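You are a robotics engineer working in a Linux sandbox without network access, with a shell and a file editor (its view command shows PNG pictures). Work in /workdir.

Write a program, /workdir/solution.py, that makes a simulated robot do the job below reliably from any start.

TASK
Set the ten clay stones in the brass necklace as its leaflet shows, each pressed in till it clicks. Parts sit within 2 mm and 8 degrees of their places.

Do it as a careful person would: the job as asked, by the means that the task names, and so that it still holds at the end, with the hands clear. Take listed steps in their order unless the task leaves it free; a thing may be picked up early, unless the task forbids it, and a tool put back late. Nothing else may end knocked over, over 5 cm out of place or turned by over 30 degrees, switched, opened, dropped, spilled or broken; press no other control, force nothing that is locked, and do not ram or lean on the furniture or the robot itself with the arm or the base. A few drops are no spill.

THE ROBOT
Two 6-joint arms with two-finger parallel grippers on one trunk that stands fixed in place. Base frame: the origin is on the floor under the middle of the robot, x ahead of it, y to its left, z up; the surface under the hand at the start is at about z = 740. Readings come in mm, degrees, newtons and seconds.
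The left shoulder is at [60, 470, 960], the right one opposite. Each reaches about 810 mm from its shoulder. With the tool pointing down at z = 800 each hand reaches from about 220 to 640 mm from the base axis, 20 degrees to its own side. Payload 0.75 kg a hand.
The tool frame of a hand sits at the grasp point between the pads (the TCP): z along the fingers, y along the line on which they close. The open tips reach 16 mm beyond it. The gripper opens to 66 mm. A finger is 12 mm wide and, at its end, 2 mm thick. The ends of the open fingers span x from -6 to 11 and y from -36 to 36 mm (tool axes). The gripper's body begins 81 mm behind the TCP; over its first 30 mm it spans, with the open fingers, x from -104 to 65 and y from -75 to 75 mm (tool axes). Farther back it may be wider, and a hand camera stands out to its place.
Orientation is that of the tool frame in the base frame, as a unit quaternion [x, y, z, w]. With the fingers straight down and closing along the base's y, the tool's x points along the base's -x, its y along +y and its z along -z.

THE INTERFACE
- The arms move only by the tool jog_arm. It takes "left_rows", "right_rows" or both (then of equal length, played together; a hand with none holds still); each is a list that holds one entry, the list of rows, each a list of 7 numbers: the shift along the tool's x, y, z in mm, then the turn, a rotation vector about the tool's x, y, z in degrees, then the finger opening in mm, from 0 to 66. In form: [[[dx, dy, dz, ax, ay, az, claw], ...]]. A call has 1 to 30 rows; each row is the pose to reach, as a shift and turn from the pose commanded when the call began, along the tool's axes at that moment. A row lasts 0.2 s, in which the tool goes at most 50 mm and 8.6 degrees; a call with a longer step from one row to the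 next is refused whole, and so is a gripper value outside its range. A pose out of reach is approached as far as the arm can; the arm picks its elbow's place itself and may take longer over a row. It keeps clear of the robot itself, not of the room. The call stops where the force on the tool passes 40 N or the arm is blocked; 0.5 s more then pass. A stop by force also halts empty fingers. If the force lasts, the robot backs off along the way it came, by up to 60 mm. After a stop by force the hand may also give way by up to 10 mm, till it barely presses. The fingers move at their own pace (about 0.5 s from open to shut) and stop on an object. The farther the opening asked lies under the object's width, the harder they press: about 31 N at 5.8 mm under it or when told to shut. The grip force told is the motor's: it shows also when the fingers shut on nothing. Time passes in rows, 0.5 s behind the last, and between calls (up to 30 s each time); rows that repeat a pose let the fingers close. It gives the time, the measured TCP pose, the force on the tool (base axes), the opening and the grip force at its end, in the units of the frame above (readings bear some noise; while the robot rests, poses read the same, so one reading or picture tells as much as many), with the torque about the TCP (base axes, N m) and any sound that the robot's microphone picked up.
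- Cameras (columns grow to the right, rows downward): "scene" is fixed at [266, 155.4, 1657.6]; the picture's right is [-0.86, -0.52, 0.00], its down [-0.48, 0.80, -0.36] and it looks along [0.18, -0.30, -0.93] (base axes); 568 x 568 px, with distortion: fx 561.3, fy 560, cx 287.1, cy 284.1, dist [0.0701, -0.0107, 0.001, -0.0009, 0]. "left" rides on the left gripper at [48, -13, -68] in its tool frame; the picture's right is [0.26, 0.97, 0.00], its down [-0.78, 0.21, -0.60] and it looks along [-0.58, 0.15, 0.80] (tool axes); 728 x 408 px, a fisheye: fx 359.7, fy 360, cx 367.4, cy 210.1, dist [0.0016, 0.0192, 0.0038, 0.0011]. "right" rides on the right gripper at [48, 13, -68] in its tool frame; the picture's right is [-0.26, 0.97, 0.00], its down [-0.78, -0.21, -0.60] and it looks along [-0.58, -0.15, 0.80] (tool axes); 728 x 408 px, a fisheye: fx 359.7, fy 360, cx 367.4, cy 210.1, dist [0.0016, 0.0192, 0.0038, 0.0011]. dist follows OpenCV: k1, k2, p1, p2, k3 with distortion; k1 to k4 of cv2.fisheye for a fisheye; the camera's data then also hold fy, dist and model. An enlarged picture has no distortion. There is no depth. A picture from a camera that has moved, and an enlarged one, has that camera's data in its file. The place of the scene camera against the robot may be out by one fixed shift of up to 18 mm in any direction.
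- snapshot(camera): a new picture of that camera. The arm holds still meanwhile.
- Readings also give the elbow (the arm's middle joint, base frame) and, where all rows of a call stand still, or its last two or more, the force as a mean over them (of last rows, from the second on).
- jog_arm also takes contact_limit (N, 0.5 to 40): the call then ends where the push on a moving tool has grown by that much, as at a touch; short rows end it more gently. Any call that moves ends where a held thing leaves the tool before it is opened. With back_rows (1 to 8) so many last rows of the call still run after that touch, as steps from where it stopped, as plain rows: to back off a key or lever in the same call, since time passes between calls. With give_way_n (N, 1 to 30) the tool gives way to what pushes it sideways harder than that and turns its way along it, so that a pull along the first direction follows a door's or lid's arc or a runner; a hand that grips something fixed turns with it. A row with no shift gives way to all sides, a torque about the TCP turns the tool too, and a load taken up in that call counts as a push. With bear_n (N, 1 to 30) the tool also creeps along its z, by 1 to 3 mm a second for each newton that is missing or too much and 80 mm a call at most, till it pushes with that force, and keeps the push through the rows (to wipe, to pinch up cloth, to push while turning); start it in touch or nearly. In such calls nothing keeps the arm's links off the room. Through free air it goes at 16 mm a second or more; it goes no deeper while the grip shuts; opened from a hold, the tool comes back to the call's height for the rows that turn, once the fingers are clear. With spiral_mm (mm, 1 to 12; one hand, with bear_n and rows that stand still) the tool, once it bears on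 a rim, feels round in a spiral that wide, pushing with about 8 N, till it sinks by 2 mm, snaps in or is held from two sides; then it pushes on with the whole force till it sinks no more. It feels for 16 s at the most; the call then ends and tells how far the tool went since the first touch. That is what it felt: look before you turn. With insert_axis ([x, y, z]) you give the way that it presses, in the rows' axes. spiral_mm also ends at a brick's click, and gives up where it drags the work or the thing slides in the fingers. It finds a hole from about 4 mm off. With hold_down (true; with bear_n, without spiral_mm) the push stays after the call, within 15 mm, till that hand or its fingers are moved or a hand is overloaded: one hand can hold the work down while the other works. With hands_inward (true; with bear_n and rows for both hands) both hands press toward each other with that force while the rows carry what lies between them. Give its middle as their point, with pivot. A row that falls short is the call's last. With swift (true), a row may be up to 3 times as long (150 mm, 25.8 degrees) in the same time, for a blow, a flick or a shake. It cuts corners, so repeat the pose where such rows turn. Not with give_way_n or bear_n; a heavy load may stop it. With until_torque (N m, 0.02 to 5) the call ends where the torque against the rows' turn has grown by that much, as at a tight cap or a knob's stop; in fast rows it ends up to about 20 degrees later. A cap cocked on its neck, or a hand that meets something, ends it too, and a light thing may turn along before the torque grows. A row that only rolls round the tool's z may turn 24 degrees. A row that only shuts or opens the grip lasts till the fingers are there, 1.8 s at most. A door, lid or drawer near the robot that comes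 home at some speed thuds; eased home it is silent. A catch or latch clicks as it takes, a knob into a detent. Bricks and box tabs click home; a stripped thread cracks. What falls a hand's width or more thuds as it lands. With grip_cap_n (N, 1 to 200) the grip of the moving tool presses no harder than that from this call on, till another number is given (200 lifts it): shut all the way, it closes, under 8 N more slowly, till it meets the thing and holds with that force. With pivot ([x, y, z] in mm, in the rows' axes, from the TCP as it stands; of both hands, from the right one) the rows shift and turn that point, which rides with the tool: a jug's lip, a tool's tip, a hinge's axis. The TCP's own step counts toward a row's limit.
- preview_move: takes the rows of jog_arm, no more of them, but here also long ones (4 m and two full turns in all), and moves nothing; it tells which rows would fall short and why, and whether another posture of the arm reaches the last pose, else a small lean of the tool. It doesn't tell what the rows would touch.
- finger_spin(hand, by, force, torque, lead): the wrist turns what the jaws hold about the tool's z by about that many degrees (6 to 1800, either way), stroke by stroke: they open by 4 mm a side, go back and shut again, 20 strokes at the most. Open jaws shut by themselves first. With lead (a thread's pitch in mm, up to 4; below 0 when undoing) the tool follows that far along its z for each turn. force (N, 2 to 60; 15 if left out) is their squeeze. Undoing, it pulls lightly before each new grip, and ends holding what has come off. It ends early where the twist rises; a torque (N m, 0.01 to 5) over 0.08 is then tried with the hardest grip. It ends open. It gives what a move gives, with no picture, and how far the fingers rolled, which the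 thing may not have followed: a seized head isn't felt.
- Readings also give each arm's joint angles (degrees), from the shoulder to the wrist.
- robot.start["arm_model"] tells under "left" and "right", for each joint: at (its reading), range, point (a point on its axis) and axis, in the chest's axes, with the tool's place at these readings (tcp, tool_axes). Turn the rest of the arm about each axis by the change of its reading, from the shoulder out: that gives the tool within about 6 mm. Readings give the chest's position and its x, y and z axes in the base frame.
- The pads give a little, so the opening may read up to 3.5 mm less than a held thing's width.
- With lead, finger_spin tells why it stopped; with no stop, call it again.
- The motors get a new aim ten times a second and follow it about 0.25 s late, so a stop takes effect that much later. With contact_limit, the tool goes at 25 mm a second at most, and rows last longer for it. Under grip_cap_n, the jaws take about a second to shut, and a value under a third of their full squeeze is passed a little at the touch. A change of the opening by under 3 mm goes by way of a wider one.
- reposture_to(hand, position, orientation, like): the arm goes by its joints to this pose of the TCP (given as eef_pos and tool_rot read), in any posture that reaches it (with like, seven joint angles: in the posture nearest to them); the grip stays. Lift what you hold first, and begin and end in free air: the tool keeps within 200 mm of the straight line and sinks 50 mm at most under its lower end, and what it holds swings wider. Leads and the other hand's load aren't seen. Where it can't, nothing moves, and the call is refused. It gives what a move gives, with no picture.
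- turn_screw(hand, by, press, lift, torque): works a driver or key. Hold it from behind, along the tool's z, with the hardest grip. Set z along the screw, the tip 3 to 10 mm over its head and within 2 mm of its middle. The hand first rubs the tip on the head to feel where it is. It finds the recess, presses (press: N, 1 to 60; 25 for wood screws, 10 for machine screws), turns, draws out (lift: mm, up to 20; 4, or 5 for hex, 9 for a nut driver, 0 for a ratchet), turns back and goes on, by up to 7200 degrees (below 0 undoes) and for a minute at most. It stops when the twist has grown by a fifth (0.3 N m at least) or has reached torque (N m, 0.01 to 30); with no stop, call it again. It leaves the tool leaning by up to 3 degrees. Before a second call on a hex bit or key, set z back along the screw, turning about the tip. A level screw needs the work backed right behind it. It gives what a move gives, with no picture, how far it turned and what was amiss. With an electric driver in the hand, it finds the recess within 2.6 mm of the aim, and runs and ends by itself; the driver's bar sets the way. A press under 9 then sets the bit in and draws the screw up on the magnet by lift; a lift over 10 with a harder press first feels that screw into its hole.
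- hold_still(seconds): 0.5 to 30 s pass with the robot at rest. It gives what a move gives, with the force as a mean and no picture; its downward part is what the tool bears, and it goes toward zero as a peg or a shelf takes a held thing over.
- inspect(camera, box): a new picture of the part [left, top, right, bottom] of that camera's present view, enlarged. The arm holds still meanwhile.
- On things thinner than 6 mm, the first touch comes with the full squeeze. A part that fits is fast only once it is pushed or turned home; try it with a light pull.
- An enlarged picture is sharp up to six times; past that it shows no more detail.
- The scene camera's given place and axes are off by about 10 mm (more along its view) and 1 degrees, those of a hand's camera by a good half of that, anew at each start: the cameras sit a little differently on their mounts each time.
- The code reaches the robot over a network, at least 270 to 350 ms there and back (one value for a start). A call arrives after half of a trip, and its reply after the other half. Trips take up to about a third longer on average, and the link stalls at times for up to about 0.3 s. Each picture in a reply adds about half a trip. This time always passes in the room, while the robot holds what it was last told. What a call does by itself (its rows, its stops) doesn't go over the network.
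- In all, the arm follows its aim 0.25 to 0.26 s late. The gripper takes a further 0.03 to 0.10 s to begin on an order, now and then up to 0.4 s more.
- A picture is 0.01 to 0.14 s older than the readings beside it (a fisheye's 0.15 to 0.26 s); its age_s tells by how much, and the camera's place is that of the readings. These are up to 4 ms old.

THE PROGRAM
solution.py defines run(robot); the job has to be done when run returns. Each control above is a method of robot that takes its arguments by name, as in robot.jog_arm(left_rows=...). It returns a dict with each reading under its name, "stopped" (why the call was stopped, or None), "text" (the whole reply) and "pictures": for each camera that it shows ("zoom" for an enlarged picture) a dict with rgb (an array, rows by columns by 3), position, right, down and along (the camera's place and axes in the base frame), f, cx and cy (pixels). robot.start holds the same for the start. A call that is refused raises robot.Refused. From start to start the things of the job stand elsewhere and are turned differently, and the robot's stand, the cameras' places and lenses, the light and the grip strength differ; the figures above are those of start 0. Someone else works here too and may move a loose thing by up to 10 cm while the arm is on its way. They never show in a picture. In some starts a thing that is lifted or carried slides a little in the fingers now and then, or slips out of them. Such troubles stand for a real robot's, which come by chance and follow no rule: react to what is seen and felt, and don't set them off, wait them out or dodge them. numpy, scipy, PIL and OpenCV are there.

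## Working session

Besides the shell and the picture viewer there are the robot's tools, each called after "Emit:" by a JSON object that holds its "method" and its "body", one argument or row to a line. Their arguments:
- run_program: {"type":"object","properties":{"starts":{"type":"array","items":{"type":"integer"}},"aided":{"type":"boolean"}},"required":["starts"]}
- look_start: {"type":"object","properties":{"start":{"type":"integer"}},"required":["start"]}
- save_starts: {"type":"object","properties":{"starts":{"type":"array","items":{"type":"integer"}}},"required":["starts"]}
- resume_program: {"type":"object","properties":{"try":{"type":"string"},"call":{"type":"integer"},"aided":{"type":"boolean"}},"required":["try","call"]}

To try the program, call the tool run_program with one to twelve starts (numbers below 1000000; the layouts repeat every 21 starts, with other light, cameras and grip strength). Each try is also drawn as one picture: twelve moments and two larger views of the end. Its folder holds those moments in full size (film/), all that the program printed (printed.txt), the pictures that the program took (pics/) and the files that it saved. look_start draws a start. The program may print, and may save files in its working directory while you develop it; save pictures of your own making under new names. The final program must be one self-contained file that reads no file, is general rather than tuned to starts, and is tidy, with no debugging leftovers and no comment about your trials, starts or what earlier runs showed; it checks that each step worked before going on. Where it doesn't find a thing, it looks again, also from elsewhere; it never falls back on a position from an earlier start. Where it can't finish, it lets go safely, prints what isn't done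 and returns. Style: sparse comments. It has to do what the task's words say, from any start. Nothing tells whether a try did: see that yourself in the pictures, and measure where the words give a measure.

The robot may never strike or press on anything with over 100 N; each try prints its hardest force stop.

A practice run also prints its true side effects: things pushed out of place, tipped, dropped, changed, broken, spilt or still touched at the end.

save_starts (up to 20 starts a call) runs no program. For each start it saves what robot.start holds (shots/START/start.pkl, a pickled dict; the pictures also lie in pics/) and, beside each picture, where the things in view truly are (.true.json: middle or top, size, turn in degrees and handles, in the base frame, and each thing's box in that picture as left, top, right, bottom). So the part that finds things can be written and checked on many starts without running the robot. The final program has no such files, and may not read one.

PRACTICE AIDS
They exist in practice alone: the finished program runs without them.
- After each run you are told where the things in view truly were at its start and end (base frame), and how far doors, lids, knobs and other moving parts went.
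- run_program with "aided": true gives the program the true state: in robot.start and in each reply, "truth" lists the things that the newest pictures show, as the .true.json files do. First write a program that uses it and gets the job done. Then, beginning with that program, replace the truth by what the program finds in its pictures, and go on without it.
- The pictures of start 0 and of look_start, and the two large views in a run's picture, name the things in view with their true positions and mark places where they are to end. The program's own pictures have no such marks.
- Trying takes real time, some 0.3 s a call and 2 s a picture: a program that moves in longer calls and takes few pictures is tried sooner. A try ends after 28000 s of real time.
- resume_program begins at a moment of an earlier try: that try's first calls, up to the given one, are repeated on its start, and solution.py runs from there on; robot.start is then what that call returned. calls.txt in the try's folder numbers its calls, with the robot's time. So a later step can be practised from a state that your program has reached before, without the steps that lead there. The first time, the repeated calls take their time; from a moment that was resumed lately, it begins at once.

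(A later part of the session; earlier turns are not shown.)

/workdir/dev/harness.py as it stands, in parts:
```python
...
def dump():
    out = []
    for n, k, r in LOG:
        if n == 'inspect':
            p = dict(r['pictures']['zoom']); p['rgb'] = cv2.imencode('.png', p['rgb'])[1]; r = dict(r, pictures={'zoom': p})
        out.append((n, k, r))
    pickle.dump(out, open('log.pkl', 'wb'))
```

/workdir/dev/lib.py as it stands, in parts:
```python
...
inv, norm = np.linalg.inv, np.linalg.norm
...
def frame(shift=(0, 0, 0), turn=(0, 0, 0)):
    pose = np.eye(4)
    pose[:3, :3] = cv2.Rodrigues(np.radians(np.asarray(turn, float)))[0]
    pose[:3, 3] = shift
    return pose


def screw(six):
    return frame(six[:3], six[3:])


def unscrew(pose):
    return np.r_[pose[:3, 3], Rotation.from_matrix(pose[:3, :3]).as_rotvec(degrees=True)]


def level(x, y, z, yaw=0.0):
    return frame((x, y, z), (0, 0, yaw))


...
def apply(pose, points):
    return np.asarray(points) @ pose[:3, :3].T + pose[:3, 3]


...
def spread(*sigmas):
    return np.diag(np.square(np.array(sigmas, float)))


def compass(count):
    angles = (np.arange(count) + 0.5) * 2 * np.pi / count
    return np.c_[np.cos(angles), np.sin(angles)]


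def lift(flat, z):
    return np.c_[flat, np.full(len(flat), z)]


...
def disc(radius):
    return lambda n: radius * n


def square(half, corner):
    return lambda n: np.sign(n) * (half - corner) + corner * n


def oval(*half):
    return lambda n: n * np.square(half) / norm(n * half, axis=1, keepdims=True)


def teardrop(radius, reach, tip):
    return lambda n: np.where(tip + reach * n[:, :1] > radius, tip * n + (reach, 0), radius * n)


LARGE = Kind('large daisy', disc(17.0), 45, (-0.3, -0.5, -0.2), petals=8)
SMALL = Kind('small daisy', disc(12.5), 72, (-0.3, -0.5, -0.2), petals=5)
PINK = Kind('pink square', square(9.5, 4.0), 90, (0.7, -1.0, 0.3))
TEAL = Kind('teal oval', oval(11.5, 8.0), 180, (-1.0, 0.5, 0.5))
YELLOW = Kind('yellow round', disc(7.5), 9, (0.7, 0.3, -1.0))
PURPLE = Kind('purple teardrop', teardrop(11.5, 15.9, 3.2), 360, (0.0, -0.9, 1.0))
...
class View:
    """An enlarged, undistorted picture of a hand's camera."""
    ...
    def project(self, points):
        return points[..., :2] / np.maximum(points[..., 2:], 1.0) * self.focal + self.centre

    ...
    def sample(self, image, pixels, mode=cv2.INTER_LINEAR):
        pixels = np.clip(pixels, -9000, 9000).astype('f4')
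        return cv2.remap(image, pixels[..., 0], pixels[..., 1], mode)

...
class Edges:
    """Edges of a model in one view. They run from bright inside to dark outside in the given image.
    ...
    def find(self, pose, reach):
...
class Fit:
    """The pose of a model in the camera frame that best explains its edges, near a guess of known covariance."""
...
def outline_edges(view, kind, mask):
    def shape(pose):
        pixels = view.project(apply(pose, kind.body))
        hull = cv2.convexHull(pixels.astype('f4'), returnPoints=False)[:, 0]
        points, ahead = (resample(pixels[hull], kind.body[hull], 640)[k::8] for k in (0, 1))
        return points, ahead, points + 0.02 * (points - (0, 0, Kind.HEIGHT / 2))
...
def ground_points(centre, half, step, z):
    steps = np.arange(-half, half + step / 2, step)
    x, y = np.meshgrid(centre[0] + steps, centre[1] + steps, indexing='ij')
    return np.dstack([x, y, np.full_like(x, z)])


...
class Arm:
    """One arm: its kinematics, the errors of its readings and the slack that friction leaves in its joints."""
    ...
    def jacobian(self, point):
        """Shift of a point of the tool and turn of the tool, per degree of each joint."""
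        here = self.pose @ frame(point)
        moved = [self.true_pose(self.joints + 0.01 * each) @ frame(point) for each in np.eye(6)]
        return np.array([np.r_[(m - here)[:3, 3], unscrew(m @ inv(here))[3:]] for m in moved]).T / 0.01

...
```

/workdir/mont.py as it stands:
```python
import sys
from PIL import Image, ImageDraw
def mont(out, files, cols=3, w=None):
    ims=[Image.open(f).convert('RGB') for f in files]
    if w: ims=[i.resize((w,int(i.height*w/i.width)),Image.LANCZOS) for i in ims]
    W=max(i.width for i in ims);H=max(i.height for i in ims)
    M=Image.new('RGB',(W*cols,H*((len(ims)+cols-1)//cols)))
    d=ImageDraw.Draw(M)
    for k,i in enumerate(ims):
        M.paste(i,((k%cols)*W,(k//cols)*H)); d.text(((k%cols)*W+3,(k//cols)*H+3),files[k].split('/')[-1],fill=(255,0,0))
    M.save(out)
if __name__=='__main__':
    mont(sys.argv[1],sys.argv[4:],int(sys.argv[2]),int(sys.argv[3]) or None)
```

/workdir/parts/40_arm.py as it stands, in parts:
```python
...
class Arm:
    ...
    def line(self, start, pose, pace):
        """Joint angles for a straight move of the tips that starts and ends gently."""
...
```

```bash
cd /workdir; cut -c1-260 runs/009_start4/printed.txt | head -52; python3 mont.py v/a.png 6 330 $(ls runs/009_start4/pics/*zoom.png | sed -n 13,30p)
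```

```text
left mount True [-2.7  -7.01 -1.14  0.43 -0.45  0.06]
9 599 0.94 [47.68 13.97 -2.86  1.01 -0.44  0.23] [494.63 -42.37   0.36] reach 530.0 slack [-0.14 -1.85 -0.47  0.39 -0.11 -0.32 -0.05  0.98  0.21  0.25  0.18  0.15]
11 592 0.95 [-0.59 -1.73  0.83 -0.11 -0.11 -0.08] [494.41 -42.75  -0.17] reach 639.0 slack [-0.09 -1.9  -0.43  0.31 -0.21 -0.3   0.11  0.84  0.23  0.22  0.14  0.23]
14 383 0.93 [-1.15  0.24 -0.2   0.11 -0.1  -0.04] [493.7  -42.47  -0.4 ] reach 639.0 slack [-0.18 -1.95 -0.43  0.38 -0.36 -0.33  0.07  0.7   0.23  0.42  0.09  0.22]
16 522 0.95 [-0.64  0.75 -0.01  0.03  0.04 -0.02] [493.52 -42.19  -0.34] reach 556.0 slack [-0.2  -1.88 -0.61  0.29  0.1  -0.37  0.01  0.89 -0.27  0.39  0.25  0.11]
[ 0.01 -0.19 -0.06 -0.71 -0.26  0.68 -0.28 -0.05  0.59 -0.17  0.16  0.    0.5  -0.37  0.69  0.13  0.02  0.  ]
right mount True [ 1.86  2.11  2.46  0.3  -0.12  0.34]
25 597 0.92 [ 7.91 -2.26 -2.86 -2.67 -2.71  1.56] [490.9  -36.98  -0.38] reach 492.0 slack [-0.16 -2.16 -0.35 -0.06 -0.48 -0.25  0.04  0.12  0.53  0.43  0.05  0.14]
27 481 0.94 [-2.24  0.08 -0.28 -0.04 -0.2   0.01] [491.13 -36.71  -0.01] reach 579.0 slack [-0.11 -2.12 -0.52  0.07 -0.18 -0.26  0.19  0.21  0.05  0.48  0.15  0.12]
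30 505 0.97 [-0.32  0.82  0.17 -0.13  0.02 -0.03] [491.61 -36.5    0.12] reach 579.0 slack [-0.17 -2.33 -0.08  0.05 -0.87 -0.31  0.17 -0.36  1.29  0.43 -0.09  0.1 ]
32 534 0.95 [ 0.07  0.24  0.3  -0.01  0.01 -0.05] [491.64 -36.57   0.13] reach 497.0 slack [-0.17 -2.22 -0.28  0.46 -0.67 -0.37  0.17 -0.05  0.74  0.57 -0.02 -0.06]
[-0.49 -0.23 -0.1   3.81  0.41 -0.65  3.88 -3.75  0.3   0.25  0.08 -0.18  0.41  0.4  -0.35  0.02  0.07 -0.  ]
large [ 0.28  0.52 -1.37] [-0.04  0.13 -0.13]
large [-2.78 -1.69  0.47] [-0.05  0.12 -0.37]
large [1.27 2.23 0.28] [-0.1  -0.04  0.09]
small [-0.61 -0.81  0.7 ] [ 0.09 -0.06  0.18]
small [ 0.04  0.22 -1.21] [ 0.06  0.18 -0.07]
small [ 1.   -1.33 -1.68] [-0.13 -0.14  0.03]
pink [ 1.15 -2.89  4.21] [-0.08  0.11  0.  ]
pink [-0.77  1.11 -0.63] [ 0.   -0.02  0.13]
pink [ 0.62  0.02 -0.04] [-0.04 -0.23 -0.23]
teal [-0.26  1.45 -3.15] [ 0.01 -0.17  0.18]
teal [-0.43 -3.06  1.27] [-0.21  0.19 -0.36]
teal [1.84 1.88 0.86] [0.05 0.13 0.36]
yellow [-2.89  3.08 -3.75] [0.52 0.43 0.4 ]
yellow [ 0.15 -0.22 -0.56] [-0.32 -0.    0.07]
yellow [-0.3   1.8   2.32] [ 0.37 -0.06  0.04]
purple [-28.18  12.24  -1.43] [-0.29 -0.13  0.58]
purple [ -5.21   1.08 -13.48] [1.   2.56 0.02]
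purple [-25.13  12.64  11.11] [-1.14 -2.25  0.1 ]
0 9 tip [ 411.84 -115.84  751.22  402.62 -119.16  751.19] read-true [0.4  0.07 0.1 ] 25 lag [ 0.25  0.15  0.1   0.49 -0.28 -0.16] F [0.89, 0.52, 2.98] None
0 13 tip [ 412.07 -115.51  750.47  402.85 -118.84  750.41] read-true [ 0.43  0.03 -0.08] 25 lag [ 0.19  0.54  0.01  0.67 -0.4  -0.2 ] F [1.03, 0.7, 8.97] None
0 17 tip [ 412.15 -115.4   750.32  402.94 -118.73  750.25] read-true [0.46 0.03 0.07] 25 lag [ 0.19  0.97  0.06  0.66 -0.89 -0.2 ] F [-3.11, -4.03, 13.41] None
0 22 tip [ 412.24 -115.32  750.24  403.03 -118.67  750.15] read-true [0.61 0.03 0.04] 25 lag [ 0.17  1.55  0.02  0.74 -1.34 -0.26] F [-7.13, -8.29, 19.76] None
0 28 tip [ 412.22 -115.27  750.16  403.   -118.61  750.05] read-true [0.87 0.07 0.01] 25 lag [ 0.14  2.26 -0.05  0.82 -1.88 -0.33] F [-11.34, -12.26, 25.99] None
0 35 tip [ 412.5  -113.27  749.87  403.27 -116.55  749.69] read-true [1.84 0.54 0.56] 27 lag [0. 0. 0. 0. 0. 0.] F [-13.03, -14.2, 33.53] stopped in row 3 (right hand): the force on the tool passed its limit at 44 N (the readings are from after the stop); the 
-28 9 tip [ 416.78 -109.48  757.51  408.67 -112.43  752.87] read-true [ 0.55 -0.07  0.01] 213 lag [-0.08  0.73  0.12 -0.85 -0.77  1.09] F [-0.6, 0.07, 2.95] None
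-28 13 tip [ 416.69 -109.98  755.09  408.58 -112.93  750.45] read-true [ 0.7  -0.03 -0.15] 196 lag [-0.05  0.96  0.02 -1.06 -0.87  1.34] F [-1.51, -1.14, 4.71] None
-28 17 tip [ 417.23 -109.48  755.1   409.13 -112.4   750.41] read-true [ 0.88  0.03 -0.03] 202 lag [-0.06  1.48 -0.02 -1.26 -1.07  1.64] F [-4.28, -3.7, 9.88] None
-28 22 tip [ 417.79 -108.99  755.19  409.72 -111.91  750.44] read-true [ 1.3   0.26 -0.28] 205 lag [-0.13  2.07 -0.11 -0.97 -1.28  1.42] F [-8.31, -6.98, 17.02] None
-28 28 tip [ 418.87 -107.65  755.16  410.85 -110.54  750.32] read-true [ 1.59  0.58 -0.35] 210 lag [-0.16  2.76 -0.18 -0.88 -1.32  1.45] F [-14.36, -12.02, 25.95] None
-28 35 tip [ 419.9  -106.66  755.34  411.89 -109.51  750.45] read-true [ 1.34  0.51 -0.2 ] 220 lag [0. 0. 0. 0. 0. 0.] F [-18.12, -16.24, 33.11] stopped in row 3 (right hand): the force on the tool passed its limit at 40 N (the readings are from after the stop
20 9 tip [ 390.11 -124.76  754.3   381.34 -127.76  757.48] read-true [-0.12  0.04 -0.26] 0 lag [-0.12  0.56  0.24  0.01 -0.22 -0.49] F [0.63, 0.84, 3.06] None
20 13 tip [ 389.67 -125.18  751.16  380.9  -128.18  754.36] read-true [ 0.33 -0.11 -0.52] 0 lag [-0.05  0.63  0.2  -0.03 -0.35 -0.44] F [-2.49, -2.72, 6.4] None
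20 17 tip [ 389.74 -125.19  751.15  380.97 -128.19  754.35] read-true [ 0.35 -0.08 -0.61] 0 lag [-0.04  1.04  0.2  -0.02 -0.76 -0.49] F [-1.36, -1.49, 11.15] None
20 22 tip [ 389.87 -125.02  751.06  381.1  -128.02  754.25] read-true [ 0.44 -0.14 -0.5 ] 0 lag [-0.01  1.6   0.15 -0.09 -1.2  -0.48] F [-4.98, -5.95, 16.86] None
20 28 tip [ 390.41 -124.66  750.66  381.64 -127.65  753.85] read-true [ 0.11 -0.28 -0.21] 0 lag [-0.01  2.2   0.19 -0.08 -1.84 -0.56] F [-10.09, -11.18, 23.7] None
20 35 tip [ 390.19 -124.54  750.86  381.44 -127.58  754.07] read-true [ 0.21 -0.15 -0.26] 0 lag [0. 0. 0. 0. 0. 0.] F [-16.61, -16.82, 30.23] stopped in row 3 (right hand): the force on the tool passed its limit at 40 N (the readings are from after the stop); 
```

View /workdir/v/a.png

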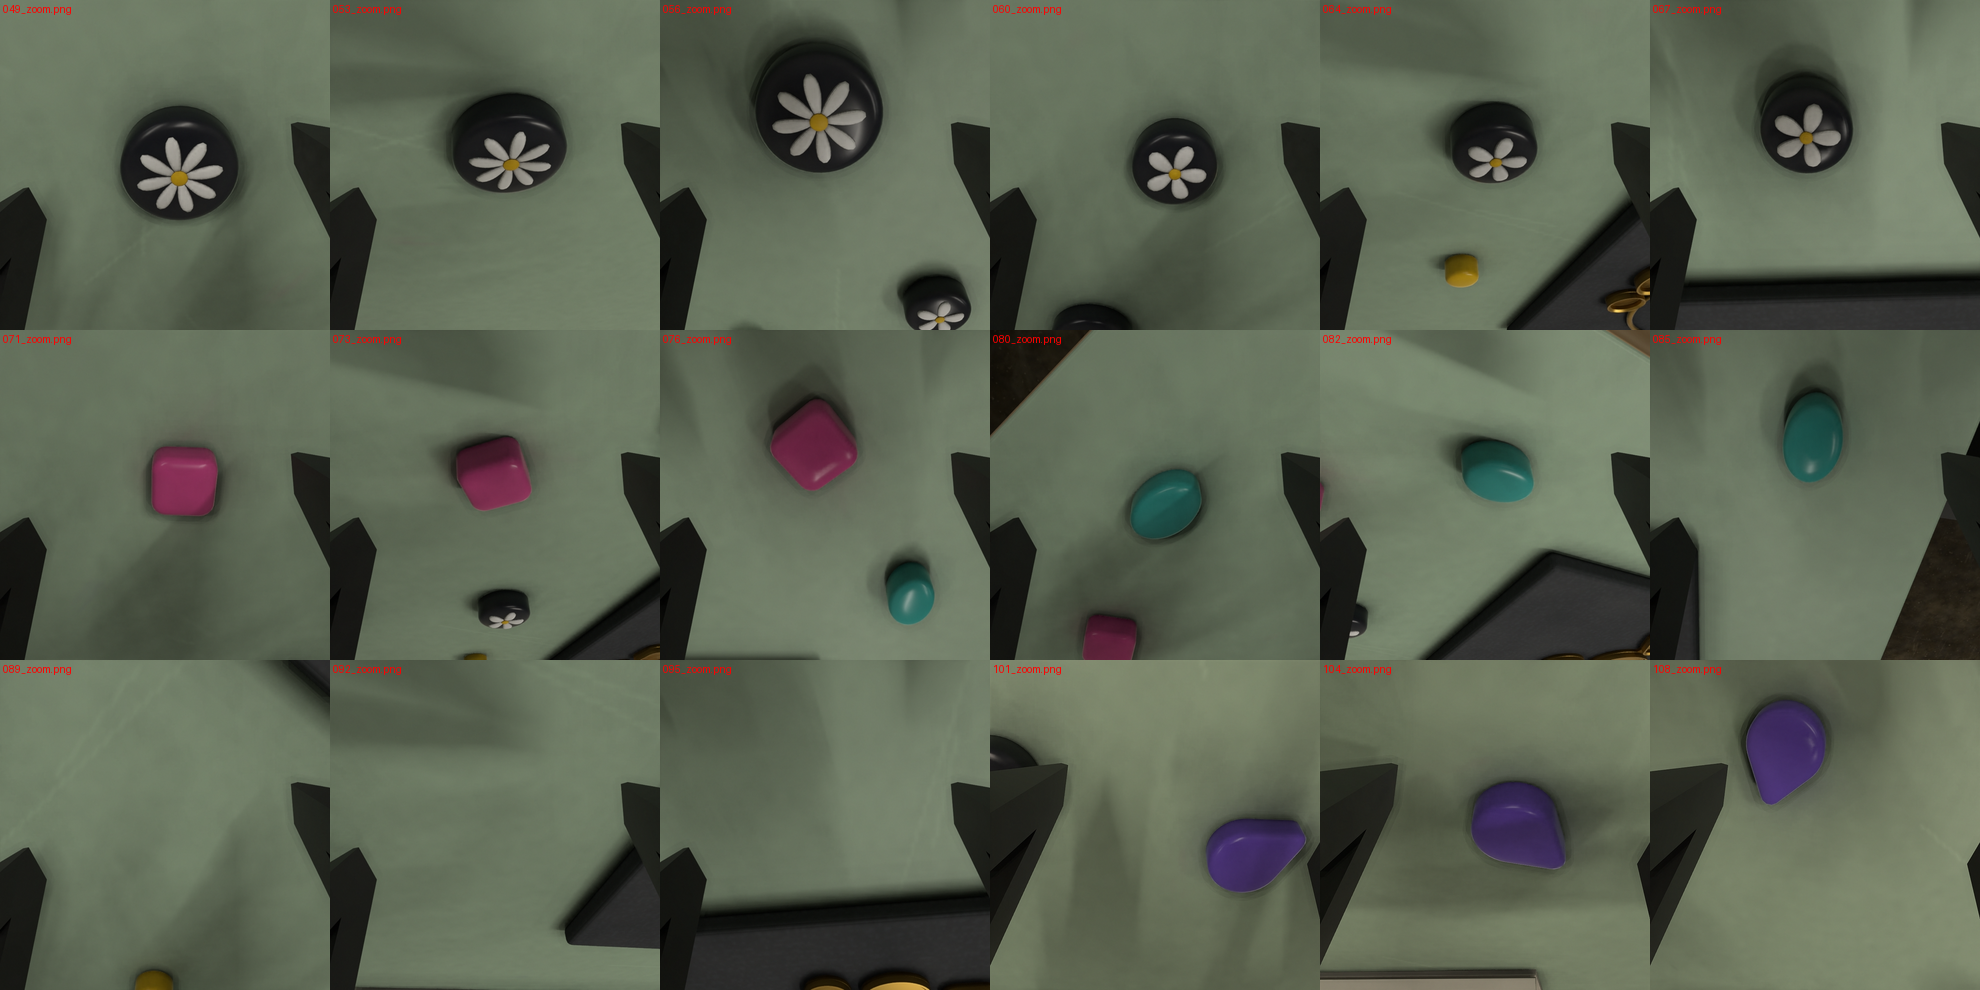

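```bash
cd /workdir; cat > dev/util.py <<'E'
import sys,pickle,glob; sys.path.insert(0,'/workdir/dev')
from lib import *
np.set_printoptions(suppress=True, linewidth=220, precision=2)
def load(run):
    L=pickle.load(open(glob.glob(f'/workdir/runs/{run}*/log.pkl')[0],'rb')); return L
def pic(r):
    p=dict(r['pictures']['zoom'])
    if p['rgb'].ndim<3: p['rgb']=cv2.imdecode(p['rgb'],1)
    return p
class Fake:
    def __init__(s,L): s.start=L[0][2]
def draw(v,pts,im=None,col=(0,0,255),size=None):
    if im is None: im=np.ascontiguousarray(np.clip(255*(v.rgb[...,::-1]/255)**.7,0,255).astype('u1'))
    for u in v.project(pts): cv2.circle(im,tuple(int(round(x*8)) for x in np.clip(u,-9000,9000)),10,col,-1,cv2.LINE_AA,3)
    return im
def sheet(ims,cols,w,name='v/a.png'):
    ims=[cv2.resize(i,(w,w),interpolation=cv2.INTER_AREA) for i in ims]; ims+=[0*ims[0]]*(-len(ims)%cols)
    cv2.imwrite('/workdir/'+name,np.vstack([np.hstack(ims[i:i+cols]) for i in range(0,len(ims),cols)]))
E
cat > dev/t12.py <<'E'
from util import *
L=load('009'); a=Arm(Fake(L),'right'); X=[];Y=[]
for n,k,r in L:
    if n=='note' and k=='press' and not r[2]['stopped']:
        aim,q,rep=r; a.joints=q; J=a.jacobian((0,0,0)); w=np.r_[np.array(rep['right_mean force'])*np.degrees(1)/1000,rep['right_wrist_torque']]
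        tau=J.T@w; X.append(aim-q); Y.append(-tau); print(aim-q,-tau)
X=np.array(X);Y=np.array(Y)
for j in range(6):
    A=np.c_[X[:,j],np.kron(np.eye(3),np.ones((5,1)))]; print(j,np.linalg.lstsq(A,Y[:,j],rcond=None)[0])
# all free moves: torque against commanded lag
E
cd dev; python3 t12.py; grep -n "" ../runs/009_start4/calls.txt | sed -n '1,12p' | cut -c1-200; ls -la --time-style=full-iso ../runs/009_start4/pics | sed -n '4,200p' | awk '{print $7,$9}' | sed -n '1p;20p;60p;$p'
```

```text
[ 0.25  0.15  0.1   0.49 -0.28 -0.16] [ 0.2   1.4   0.82  0.02 -0.1  -0.05]
[ 0.19  0.54  0.01  0.67 -0.4  -0.2 ] [ 0.23  4.38  2.32  0.03 -0.12 -0.09]
[ 0.19  0.97  0.06  0.66 -0.89 -0.2 ] [ 0.45  5.43  1.16  0.08 -1.33 -0.11]
[ 0.17  1.55  0.02  0.74 -1.34 -0.26] [ 0.51  7.29  0.41  0.12 -2.67 -0.07]
[ 0.14  2.26 -0.05  0.82 -1.88 -0.33] [ 0.38  9.17 -0.28  0.11 -3.93 -0.02]
[-0.08  0.73  0.12 -0.85 -0.77  1.09] [-0.07  1.23  0.51 -0.   -0.15 -0.06]
[-0.05  0.96  0.02 -1.06 -0.87  1.34] [-0.    1.79  0.36 -0.01 -0.32 -0.05]
[-0.06  1.48 -0.02 -1.26 -1.07  1.64] [-0.09  3.6   0.24 -0.01 -0.72 -0.04]
[-0.13  2.07 -0.11 -0.97 -1.28  1.42] [-0.41  6.11  0.1  -0.04 -1.17 -0.02]
[-0.16  2.76 -0.18 -0.88 -1.32  1.45] [-0.87  9.05 -0.58 -0.13 -1.84  0.01]
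[-0.12  0.56  0.24  0.01 -0.22 -0.49] [-0.07  1.38  0.68 -0.01 -0.28 -0.04]
[-0.05  0.63  0.2  -0.03 -0.35 -0.44] [ 0.06  2.22 -0.03  0.04 -1.23 -0.02]
[-0.04  1.04  0.2  -0.02 -0.76 -0.49] [ 0.03  4.66  1.32 -0.06 -1.37 -0.02]
[-0.01  1.6   0.15 -0.09 -1.2  -0.48] [ 0.3   6.14  0.47  0.04 -2.94 -0.04]
[-0.01  2.2   0.19 -0.08 -1.84 -0.56] [ 0.27  7.98 -0.53  0.   -4.77  0.01]
0 [ 3.28 -0.26  0.02  0.27]
1 [ 3.72  1.47 -1.6  -0.01]
2 [ 3.91  0.78  0.26 -0.39]
3 [ 0.01  0.07 -0.03  0.  ]
4 [2.56 0.82 1.87 0.12]
5 [ 0.01 -0.07 -0.05 -0.02]
1:1 4.1 s jog_arm
2:2 6.4 s jog_arm
3:3 8.7 s jog_arm
4:4 10.2 s jog_arm
5:5 10.6 s inspect
6:6 12.6 s jog_arm
7:7 13.0 s inspect
8:8 17.0 s jog_arm
9:9 17.4 s inspect
10:10 22.1 s jog_arm
11:11 22.5 s inspect
12:12 28.0 s jog_arm
00:00:00.000000000 000_left.json
00:00:00.000000000 028_zoom.png
00:00:00.000000000 095_zoom.png
00:00:00.000000000 159_zoom.png
```

```bash
cd /workdir/dev; cat > t13.py <<'E'
from util import *
from scipy.optimize import least_squares
L=load('009'); A={s:Arm(Fake(L),s) for s in('left','right')}; K=dict(large=LARGE,small=SMALL,pink=PINK,teal=TEAL,yellow=YELLOW,purple=PURPLE)
yaw0=dict(large=-4,small=-56,pink=128,teal=179,purple=-54); D=[]; ims=[]
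for n,k,r in L:
    if n=='inspect': p=pic(r); a=A[k['camera']]
    if n=='note' and k=='stone' and r[0]!='yellow':
        name,(x,y),cam,a.mount,a.width=r; v=View(p,a); kind=K[name]
        g=inv(cam)@level(x,y,740,yaw0[name]+90)
        if name=='purple': g=g@frame((-3.7,0,0))
        best=None
        for dx in(-4,0,4):
          for dy in (-4,0,4):
            f=Fit([outline_edges(v,kind,v.clear)],g@frame((dx,dy,0)),spread(5,5,1.5,.2,.2,4),(30,20,12,8,5,3,2))
            if best is None or f.matched>best.matched: best=f
        f=best; print(name,f.matched,round(f.share,2),unscrew(cam@f.pose)-[x,y,740,0,0,0]); D.append((name,v,f.pose,cam))
        ims.append(draw(v,apply(f.pose,outline_edges(v,kind,v.clear).shape(f.pose)[0])))
sheet(ims,5,400); pickle.dump(D,open('stones.pkl','wb'))
E
python3 t13.py
```

```text
large 51 0.64 [ 1.3   2.33 -2.72  0.13 -0.03 85.39]
large 42 0.52 [ 3.26  3.78 -2.87  0.2   0.17 86.43]
large 64 0.8 [ 0.07  3.   -1.55 -0.09 -0.06 85.46]
small 50 0.62 [ 1.69  2.08 -3.49  0.04  0.03 34.91]
small 59 0.74 [ 3.41  4.25 -3.41  0.04  0.15 33.69]
small 59 0.74 [ 0.14  3.14 -1.38  0.   -0.06 34.28]
pink 49 0.61 [   1.2     1.94   -1.93    0.01   -0.01 -142.16]
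pink 37 0.46 [   2.9     2.93   -2.71   -0.05   -0.01 -138.77]
pink 66 0.82 [   0.5     2.47   -2.96    0.03   -0.01 -141.72]
teal 69 0.86 [  1.35   1.08  -3.77   0.08  -0.04 -94.58]
teal 52 0.65 [  3.13   4.05  -4.16  -0.02  -0.   -84.56]
teal 70 0.88 [ -0.84   2.17  -3.02   0.08  -0.04 -91.51]
purple 60 0.75 [-3.38 -1.35 -4.09  0.08 -0.01 36.01]
purple 52 0.65 [-2.18  0.48 -3.57  0.11  0.05 38.57]
purple 66 0.82 [-5.28  1.15 -2.14  0.    0.05 36.31]
```

View /workdir/v/a.png

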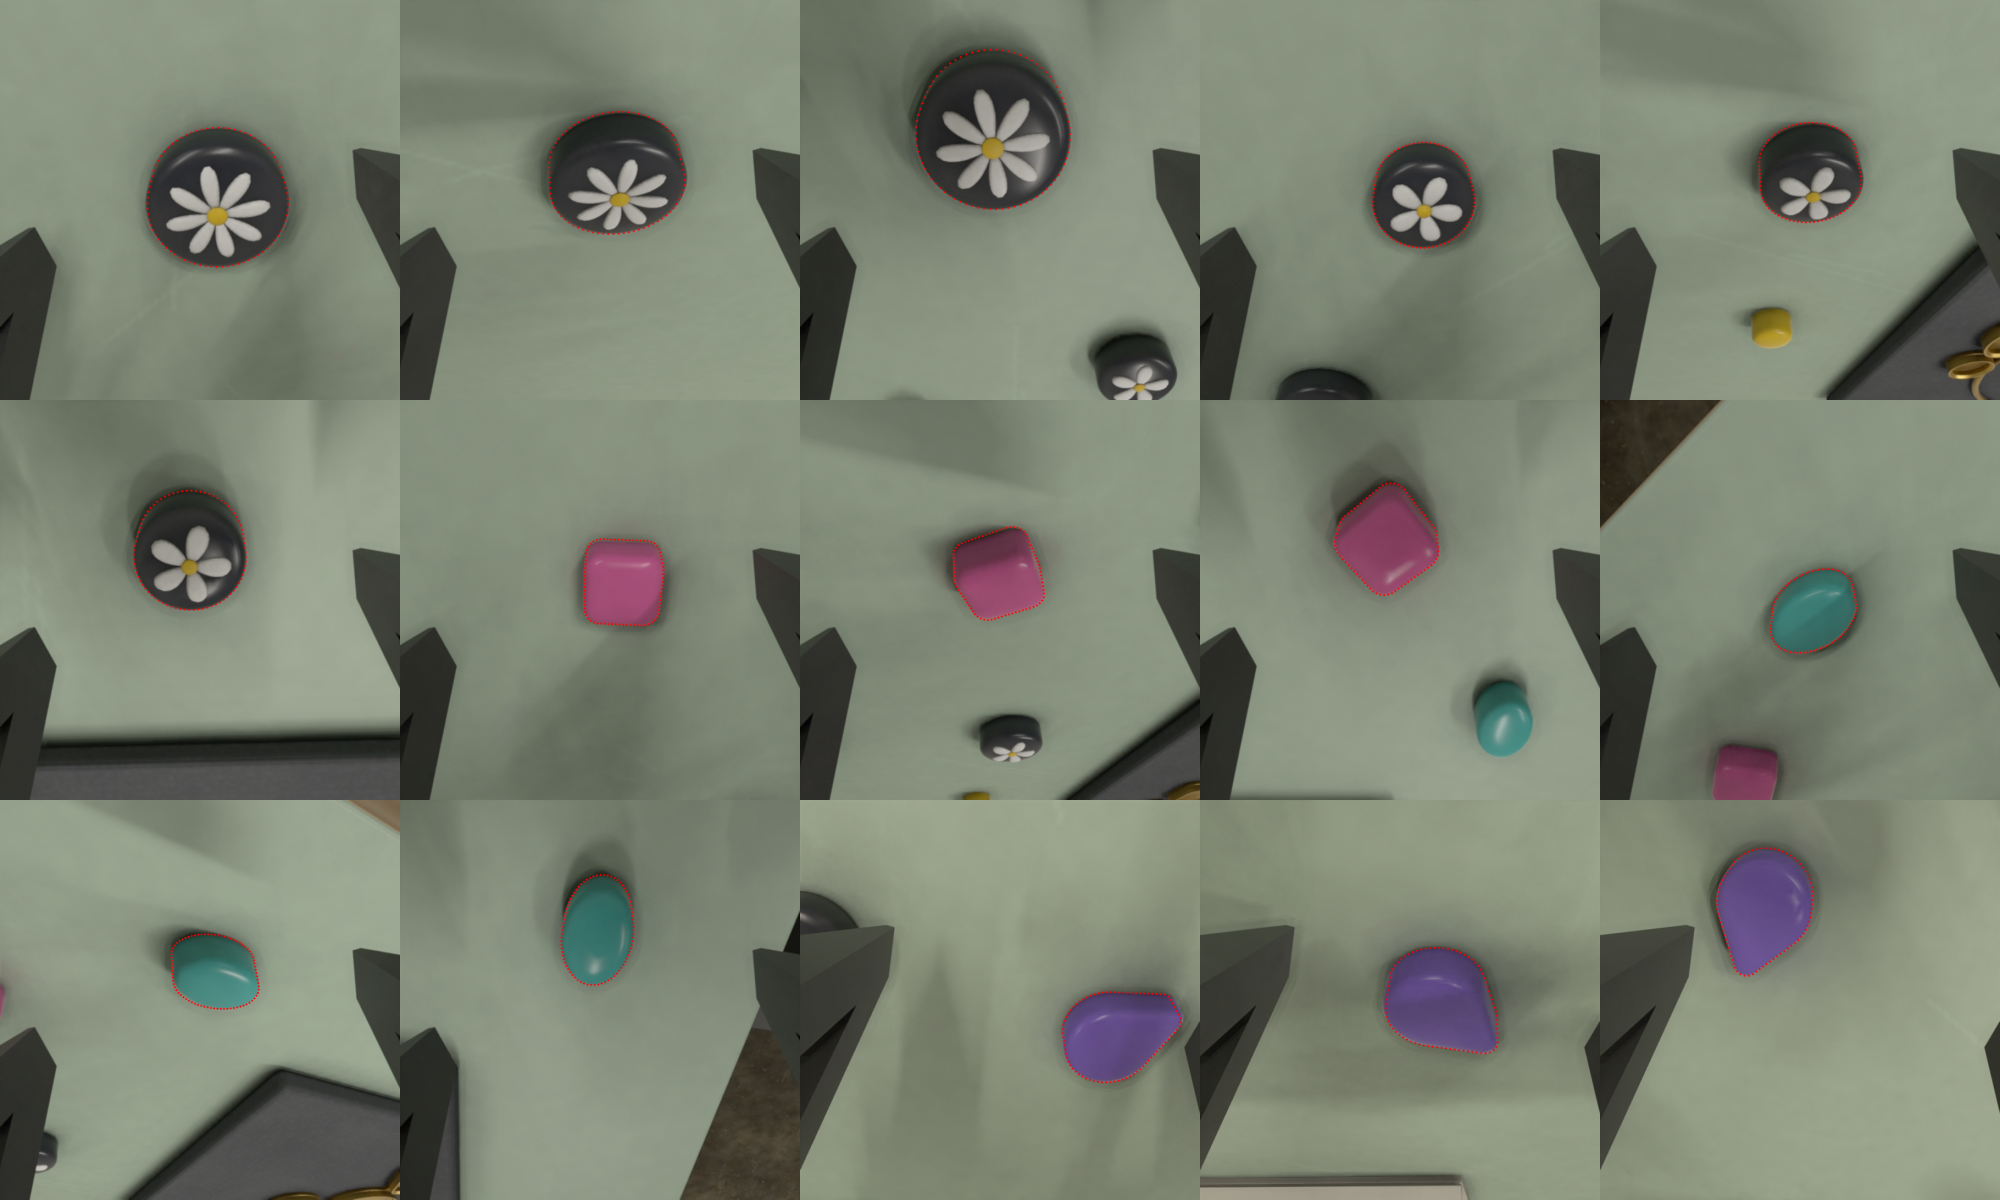

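```bash
cd /workdir/dev; cat > t14.py <<'E'
from util import *
from scipy.optimize import least_squares
D=pickle.load(open('stones.pkl','rb')); K=dict(large=LARGE,small=SMALL,pink=PINK,teal=TEAL,purple=PURPLE)
n=compass(240)
angs=np.radians([0,15,30,45,60,75,90])
def prof(g):
    b,hb,rw,rh,H=g[:5]
    return [(b,0),(0,hb)]+[(rw*(1-np.cos(t)),H-rh+rh*np.sin(t)) for t in angs]
def body(name,g):
    o={'large':disc(17),'small':disc(12.5),'pink':square(9.5,g[5]),'teal':oval(11.5,8),'purple':teardrop(11.5,g[6],g[7])}[name](n)
    return np.vstack([lift(o-i*n,z) for i,z in prof(g)])
g=np.array([.3,.5,2.,2.,10.5,4,15.9,3.2]); poses=[d[2] for d in D]
for it in range(5):
    M=[]
    for (name,v,_,cam),p in zip(D,poses):
        K[name].body=body(name,g); M.append(outline_edges(v,K[name],v.clear).find(p,4 if it<2 else 2.5))
    def f(x):
        out=[[(x[4]-10.6)*3,(x[1]-x[0])*1]]
        for (name,v,_,cam),p,m,d in zip(D,poses,M,x[8:].reshape(-1,6)):
            P=p@screw(d); uv=v.project(apply(P,body(name,x[:8]))); w=cam@P
            out.append((m[1]*m[2]).sum(1)-(uv@m[2].T).max(0)); out.append([(w[2,3]-740)*.7,w[2,0]*400,w[2,1]*400,d[5]*.05])
        return np.concatenate(out)
    r=least_squares(f,np.r_[g,np.zeros(6*len(D))],loss='soft_l1',f_scale=.3,max_nfev=6); g=r.x[:8]; poses=[p@screw(d) for p,d in zip(poses,r.x[8:].reshape(-1,6))]
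    print(g,np.median(abs(r.fun)).round(3))
for (name,v,_,cam),p,m in zip(D,poses,M):
    uv=v.project(apply(p,body(name,g))); e=(m[1]*m[2]).sum(1)-(uv@m[2].T).max(0); print(name,unscrew(cam@p),np.median(abs(e)).round(2),np.percentile(abs(e),90).round(2))
ims=[]
for (name,v,_,cam),p in list(zip(D,poses))[:6]:
    u=v.project(apply(p,ground_points((0,0),17,.05,10.8))); im=v.sample(v.rgb,u)[...,::-1].clip(0,255).astype('u1').copy()
    for k in range(40,680,100): cv2.line(im,(k,0),(k,680),(0,0,255)); cv2.line(im,(0,k),(680,k),(0,0,255))
    ims.append(im)
sheet(ims,3,600); pickle.dump((g,poses),open('prof.pkl','wb'))
E
time python3 t14.py
```

```text
[ 0.25  0.29  1.93  1.76 10.87  4.08 15.95  3.3 ] 0.534
[ 1.16  1.63  1.99  1.88 11.37  4.   15.67  3.55] 0.382
[ 1.43  1.84  2.56  2.53 11.67  4.09 15.4   3.59] 0.283
[ 1.5   1.86  2.58  2.5  11.68  4.08 15.46  3.53] 0.248
[ 1.2   1.08  2.33  2.4  10.48  4.07 15.72  3.34] 0.198
large [ 483.7  -295.69  739.46    0.01   -0.02   85.25] 0.26 0.63
large [ 483.83 -295.62  739.6     0.31    0.5    86.6 ] 0.26 0.57
large [ 483.03 -296.06  739.34   -0.03   -0.01   85.15] 0.22 0.54
small [ 457.84 -209.92  738.96   -0.01    0.02   34.77] 0.3 0.84
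small [ 458.12 -209.52  739.1     0.23   -0.98   33.69] 0.53 1.49
small [ 457.09 -209.98  739.6     0.01    0.01   34.02] 0.28 1.0
pink [ 373.86 -246.69  739.48    0.34    0.12 -141.71] 0.19 0.41
pink [ 374.14 -246.88  739.35   -0.     -0.   -140.96] 0.37 1.01
pink [ 373.39 -247.44  739.44    0.     -0.01 -141.87] 0.15 0.34
teal [ 340.99 -191.89  739.13    0.01    0.    -91.1 ] 0.16 0.43
teal [ 341.23 -191.94  739.22   -0.29   -0.28  -91.45] 0.16 0.41
teal [ 340.24 -192.45  738.82   -0.     -0.01  -90.61] 0.13 0.34
purple [609.38 171.11 739.7    0.01  -0.03  36.36] 0.2 0.52
purple [608.45 171.16 739.59  -0.01  -0.01  36.62] 0.17 0.5
purple [608.15 170.73 739.77   0.01   0.    36.33] 0.14 0.45
real	0m8.282s
user	0m9.655s
sys	0m0.163s
```

View /workdir/v/a.png

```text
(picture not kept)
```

```bash
cd /workdir/dev; cat > t15.py <<'E'
from util import *
from scipy.optimize import least_squares
D=pickle.load(open('stones.pkl','rb')); K=dict(large=LARGE,small=SMALL,pink=PINK,teal=TEAL,purple=PURPLE)
g0,poses=pickle.load(open('prof.pkl','rb'))
n=compass(240); angs=np.radians([0,15,30,45,60,75,90])
def prof(g):
    hb,rw,rh,H=g[:4]
    return [(1.2,0),(0,hb)]+[(rw*(1-np.cos(t)),H-rh+rh*np.sin(t)) for t in angs]
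def body(name,g):
    o={'large':disc(17),'small':disc(12.5),'pink':square(9.5,g[4]),'teal':oval(11.5,8),'purple':teardrop(11.5,g[5],g[6])}[name](n)
    return np.vstack([lift(o-i*n,z) for i,z in prof(g)])
S=np.array([.3,.45,.6,.75,.88,.96,1.])
def petals(name,g):
    L,z0,dz,*w=g[7:16] if name=='large' else g[16:25]
    r=S*L; w=np.r_[w,0]; half=np.c_[r,w,z0-dz*S**2]; one=np.vstack([half,half[-2::-1]*[1,-1,1]])
    t=np.array([.25,.75])[:,None,None]; P=(one[:-1]*(1-t)+one[1:]*t).reshape(-1,3); A=P+.01*np.tile(one[1:]-one[:-1],(2,1)); O=P+np.cross((0,0,1),A-P)
    m=K[name].petals
    return [np.vstack([apply(level(0,0,0,360/m*k),X) for k in range(m)]) for X in(P,A,O)]
g=np.r_[1.2,2.3,2.4,10.5,4.05,15.75,3.3, 12.5,11.3,.3,1.2,1.7,2,1.95,1.5,.9, 9,11.3,.3,1.2,1.9,2.3,2.3,1.8,1.1]
for it in range(9):
    M=[];PM=[]; reach=(10,6,4,3,2.5,2,2,2,2)[it]
    for (name,v,_,cam),p in zip(D,poses):
        K[name].body=body(name,g); M.append(outline_edges(v,K[name],v.clear).find(p,min(reach,4)))
        if K[name].petals:
            P,A,O=petals(name,g); f=Edges(v,np.sqrt(v.rgb[...,2]+10),v.clear,lambda pose:(P,A,O),.2).find(p,reach)
            PM.append(([np.argmin(norm(P-x,axis=1)) for x in f[0]],f[1],f[2]))
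        else: PM.append(None)
    N=len(g)
    def f(x):
        out=[[(x[0]-1.2)*2]]; B={k:body(k,x) for k in K}; PP={k:petals(k,x)[0] for k in('large','small')}
        for (name,v,_,cam),p,m,pm,d in zip(D,poses,M,PM,x[N:].reshape(-1,6)):
            P=p@screw(d); uv=v.project(apply(P,B[name])); w=cam@P
            out.append(((m[1]*m[2]).sum(1)-(uv@m[2].T).max(0))*(.5 if pm else 1)); out.append([(w[2,3]-740)*.3,d[5]*.02])
            out.append(np.repeat([w[2,0]*100,w[2,1]*100],10))
            if pm: out.append(((pm[1]-v.project(apply(P,PP[name][pm[0]])))*pm[2]).sum(1))
        return np.concatenate(out)
    r=least_squares(f,np.r_[g,np.zeros(6*len(D))],loss='soft_l1',f_scale=.4,max_nfev=8,x_scale='jac'); g=r.x[:N]; poses=[p@screw(d) for p,d in zip(poses,r.x[N:].reshape(-1,6))]
    print(g,np.median(abs(r.fun)).round(3))
ims=[]
for (name,v,_,cam),p,m,pm in zip(D,poses,M,PM):
    uv=v.project(apply(p,body(name,g))); e=(m[1]*m[2]).sum(1)-(uv@m[2].T).max(0); print(name,unscrew(cam@p),np.median(e).round(2),np.percentile(abs(e),[50,90]).round(2),end=' ')
    if pm: e=((pm[1]-v.project(apply(p,petals(name,g)[0][pm[0]])))*pm[2]).sum(1); print(np.percentile(abs(e),[50,90]).round(2),end='')
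    print()
print(np.array(prof(g)).round(2).tolist())
pickle.dump((g,poses),open('prof2.pkl','wb'))
E
time python3 t15.py
```

```text
[ 1.15  2.62  2.56 10.61  4.25 15.83  3.29 12.52 12.16  0.58  1.32  1.76  2.    1.97  1.63  0.95  9.22 12.15  0.62  1.55  2.07  2.37  2.32  1.94  1.16] 0.237
[ 1.08  2.76  2.62 10.6   4.16 16.13  2.99 12.54 12.15  0.65  1.32  1.75  2.01  1.97  1.63  0.94  9.25 12.11  0.67  1.53  2.08  2.35  2.33  1.93  1.11] 0.213
[ 1.08  2.67  2.57 10.56  4.18 15.98  3.13 12.54 12.16  0.65  1.32  1.76  2.01  1.97  1.62  0.94  9.26 12.13  0.7   1.53  2.07  2.35  2.33  1.93  1.11] 0.216
[ 1.07  2.64  2.57 10.54  4.14 15.9   3.21 12.55 12.13  0.64  1.32  1.76  2.01  1.97  1.63  0.93  9.27 12.09  0.7   1.53  2.08  2.35  2.33  1.94  1.11] 0.212
[ 1.07  2.78  2.6  10.59  4.15 16.04  3.05 12.53 12.12  0.61  1.32  1.76  2.02  1.97  1.64  0.95  9.27 12.06  0.67  1.54  2.09  2.37  2.36  1.96  1.11] 0.208
[ 1.08  2.69  2.6  10.57  4.19 15.95  3.16 12.5  12.11  0.55  1.32  1.76  2.02  1.98  1.64  0.97  9.25 12.03  0.63  1.55  2.1   2.37  2.37  1.98  1.17] 0.208
[ 1.08  2.65  2.58 10.55  4.15 15.88  3.22 12.5  12.09  0.55  1.32  1.76  2.02  1.98  1.64  0.97  9.25 12.    0.61  1.55  2.11  2.38  2.37  1.98  1.17] 0.198
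[ 1.07  2.83  2.64 10.62  4.14 16.07  3.02 12.51 12.1   0.55  1.32  1.76  2.02  1.98  1.64  0.96  9.25 11.99  0.6   1.55  2.11  2.38  2.38  1.99  1.17] 0.198
[ 1.09  2.64  2.57 10.55  4.19 15.98  3.13 12.5  12.1   0.55  1.32  1.76  2.02  1.98  1.64  0.96  9.25 11.99  0.6   1.55  2.11  2.38  2.38  1.99  1.17] 0.2
large [ 483.7  -295.63  739.59   -0.09    0.14   85.39] -0.06 [0.3  0.59] [0.41 1.34]
large [ 483.75 -295.67  739.78    0.05    0.24   85.33] -0.19 [0.35 0.77] [0.66 1.41]
large [ 483.09 -296.09  739.39    0.21    0.19   85.55] 0.23 [0.35 1.27] [0.55 1.41]
small [ 457.84 -209.8   739.13   -0.05    0.08   33.43] 0.02 [0.52 0.99] [0.5  1.62]
small [ 457.85 -209.73  739.53    0.08   -0.02   33.34] -0.11 [0.3  0.85] [0.63 1.68]
small [ 457.15 -210.17  739.95    0.02    0.13   33.71] 0.19 [0.39 1.29] [0.56 1.52]
pink [ 373.66 -246.52  740.05   -0.01   -0.01 -141.87] -0.0 [0.12 0.3 ] 
pink [ 373.52 -247.15  740.04    0.07   -0.04 -141.65] -0.0 [0.16 0.32] 
pink [ 373.38 -247.61  739.92    0.06   -0.01 -141.53] 0.01 [0.13 0.34] 
teal [ 340.92 -191.83  739.32   -0.02    0.01  -91.  ] 0.03 [0.19 0.49] 
teal [ 341.12 -192.01  739.39   -0.01   -0.06  -91.23] 0.01 [0.16 0.47] 
teal [ 340.25 -192.49  739.      0.02   -0.02  -90.6 ] 0.01 [0.12 0.36] 
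purple [609.3  171.34 740.05   0.02  -0.05  36.29] 0.02 [0.17 0.43] 
purple [608.26 171.24 739.81   0.03  -0.01  36.55] 0.02 [0.11 0.38] 
purple [608.1  170.69 740.04   0.     0.01  36.33] 0.01 [0.12 0.32] 
[[1.2, 0.0], [0.0, 1.09], [0.0, 7.98], [0.09, 8.64], [0.35, 9.26], [0.77, 9.79], [1.32, 10.2], [1.95, 10.46], [2.64, 10.55]]
real	0m32.041s
user	0m37.822s
sys	0m0.350s
```

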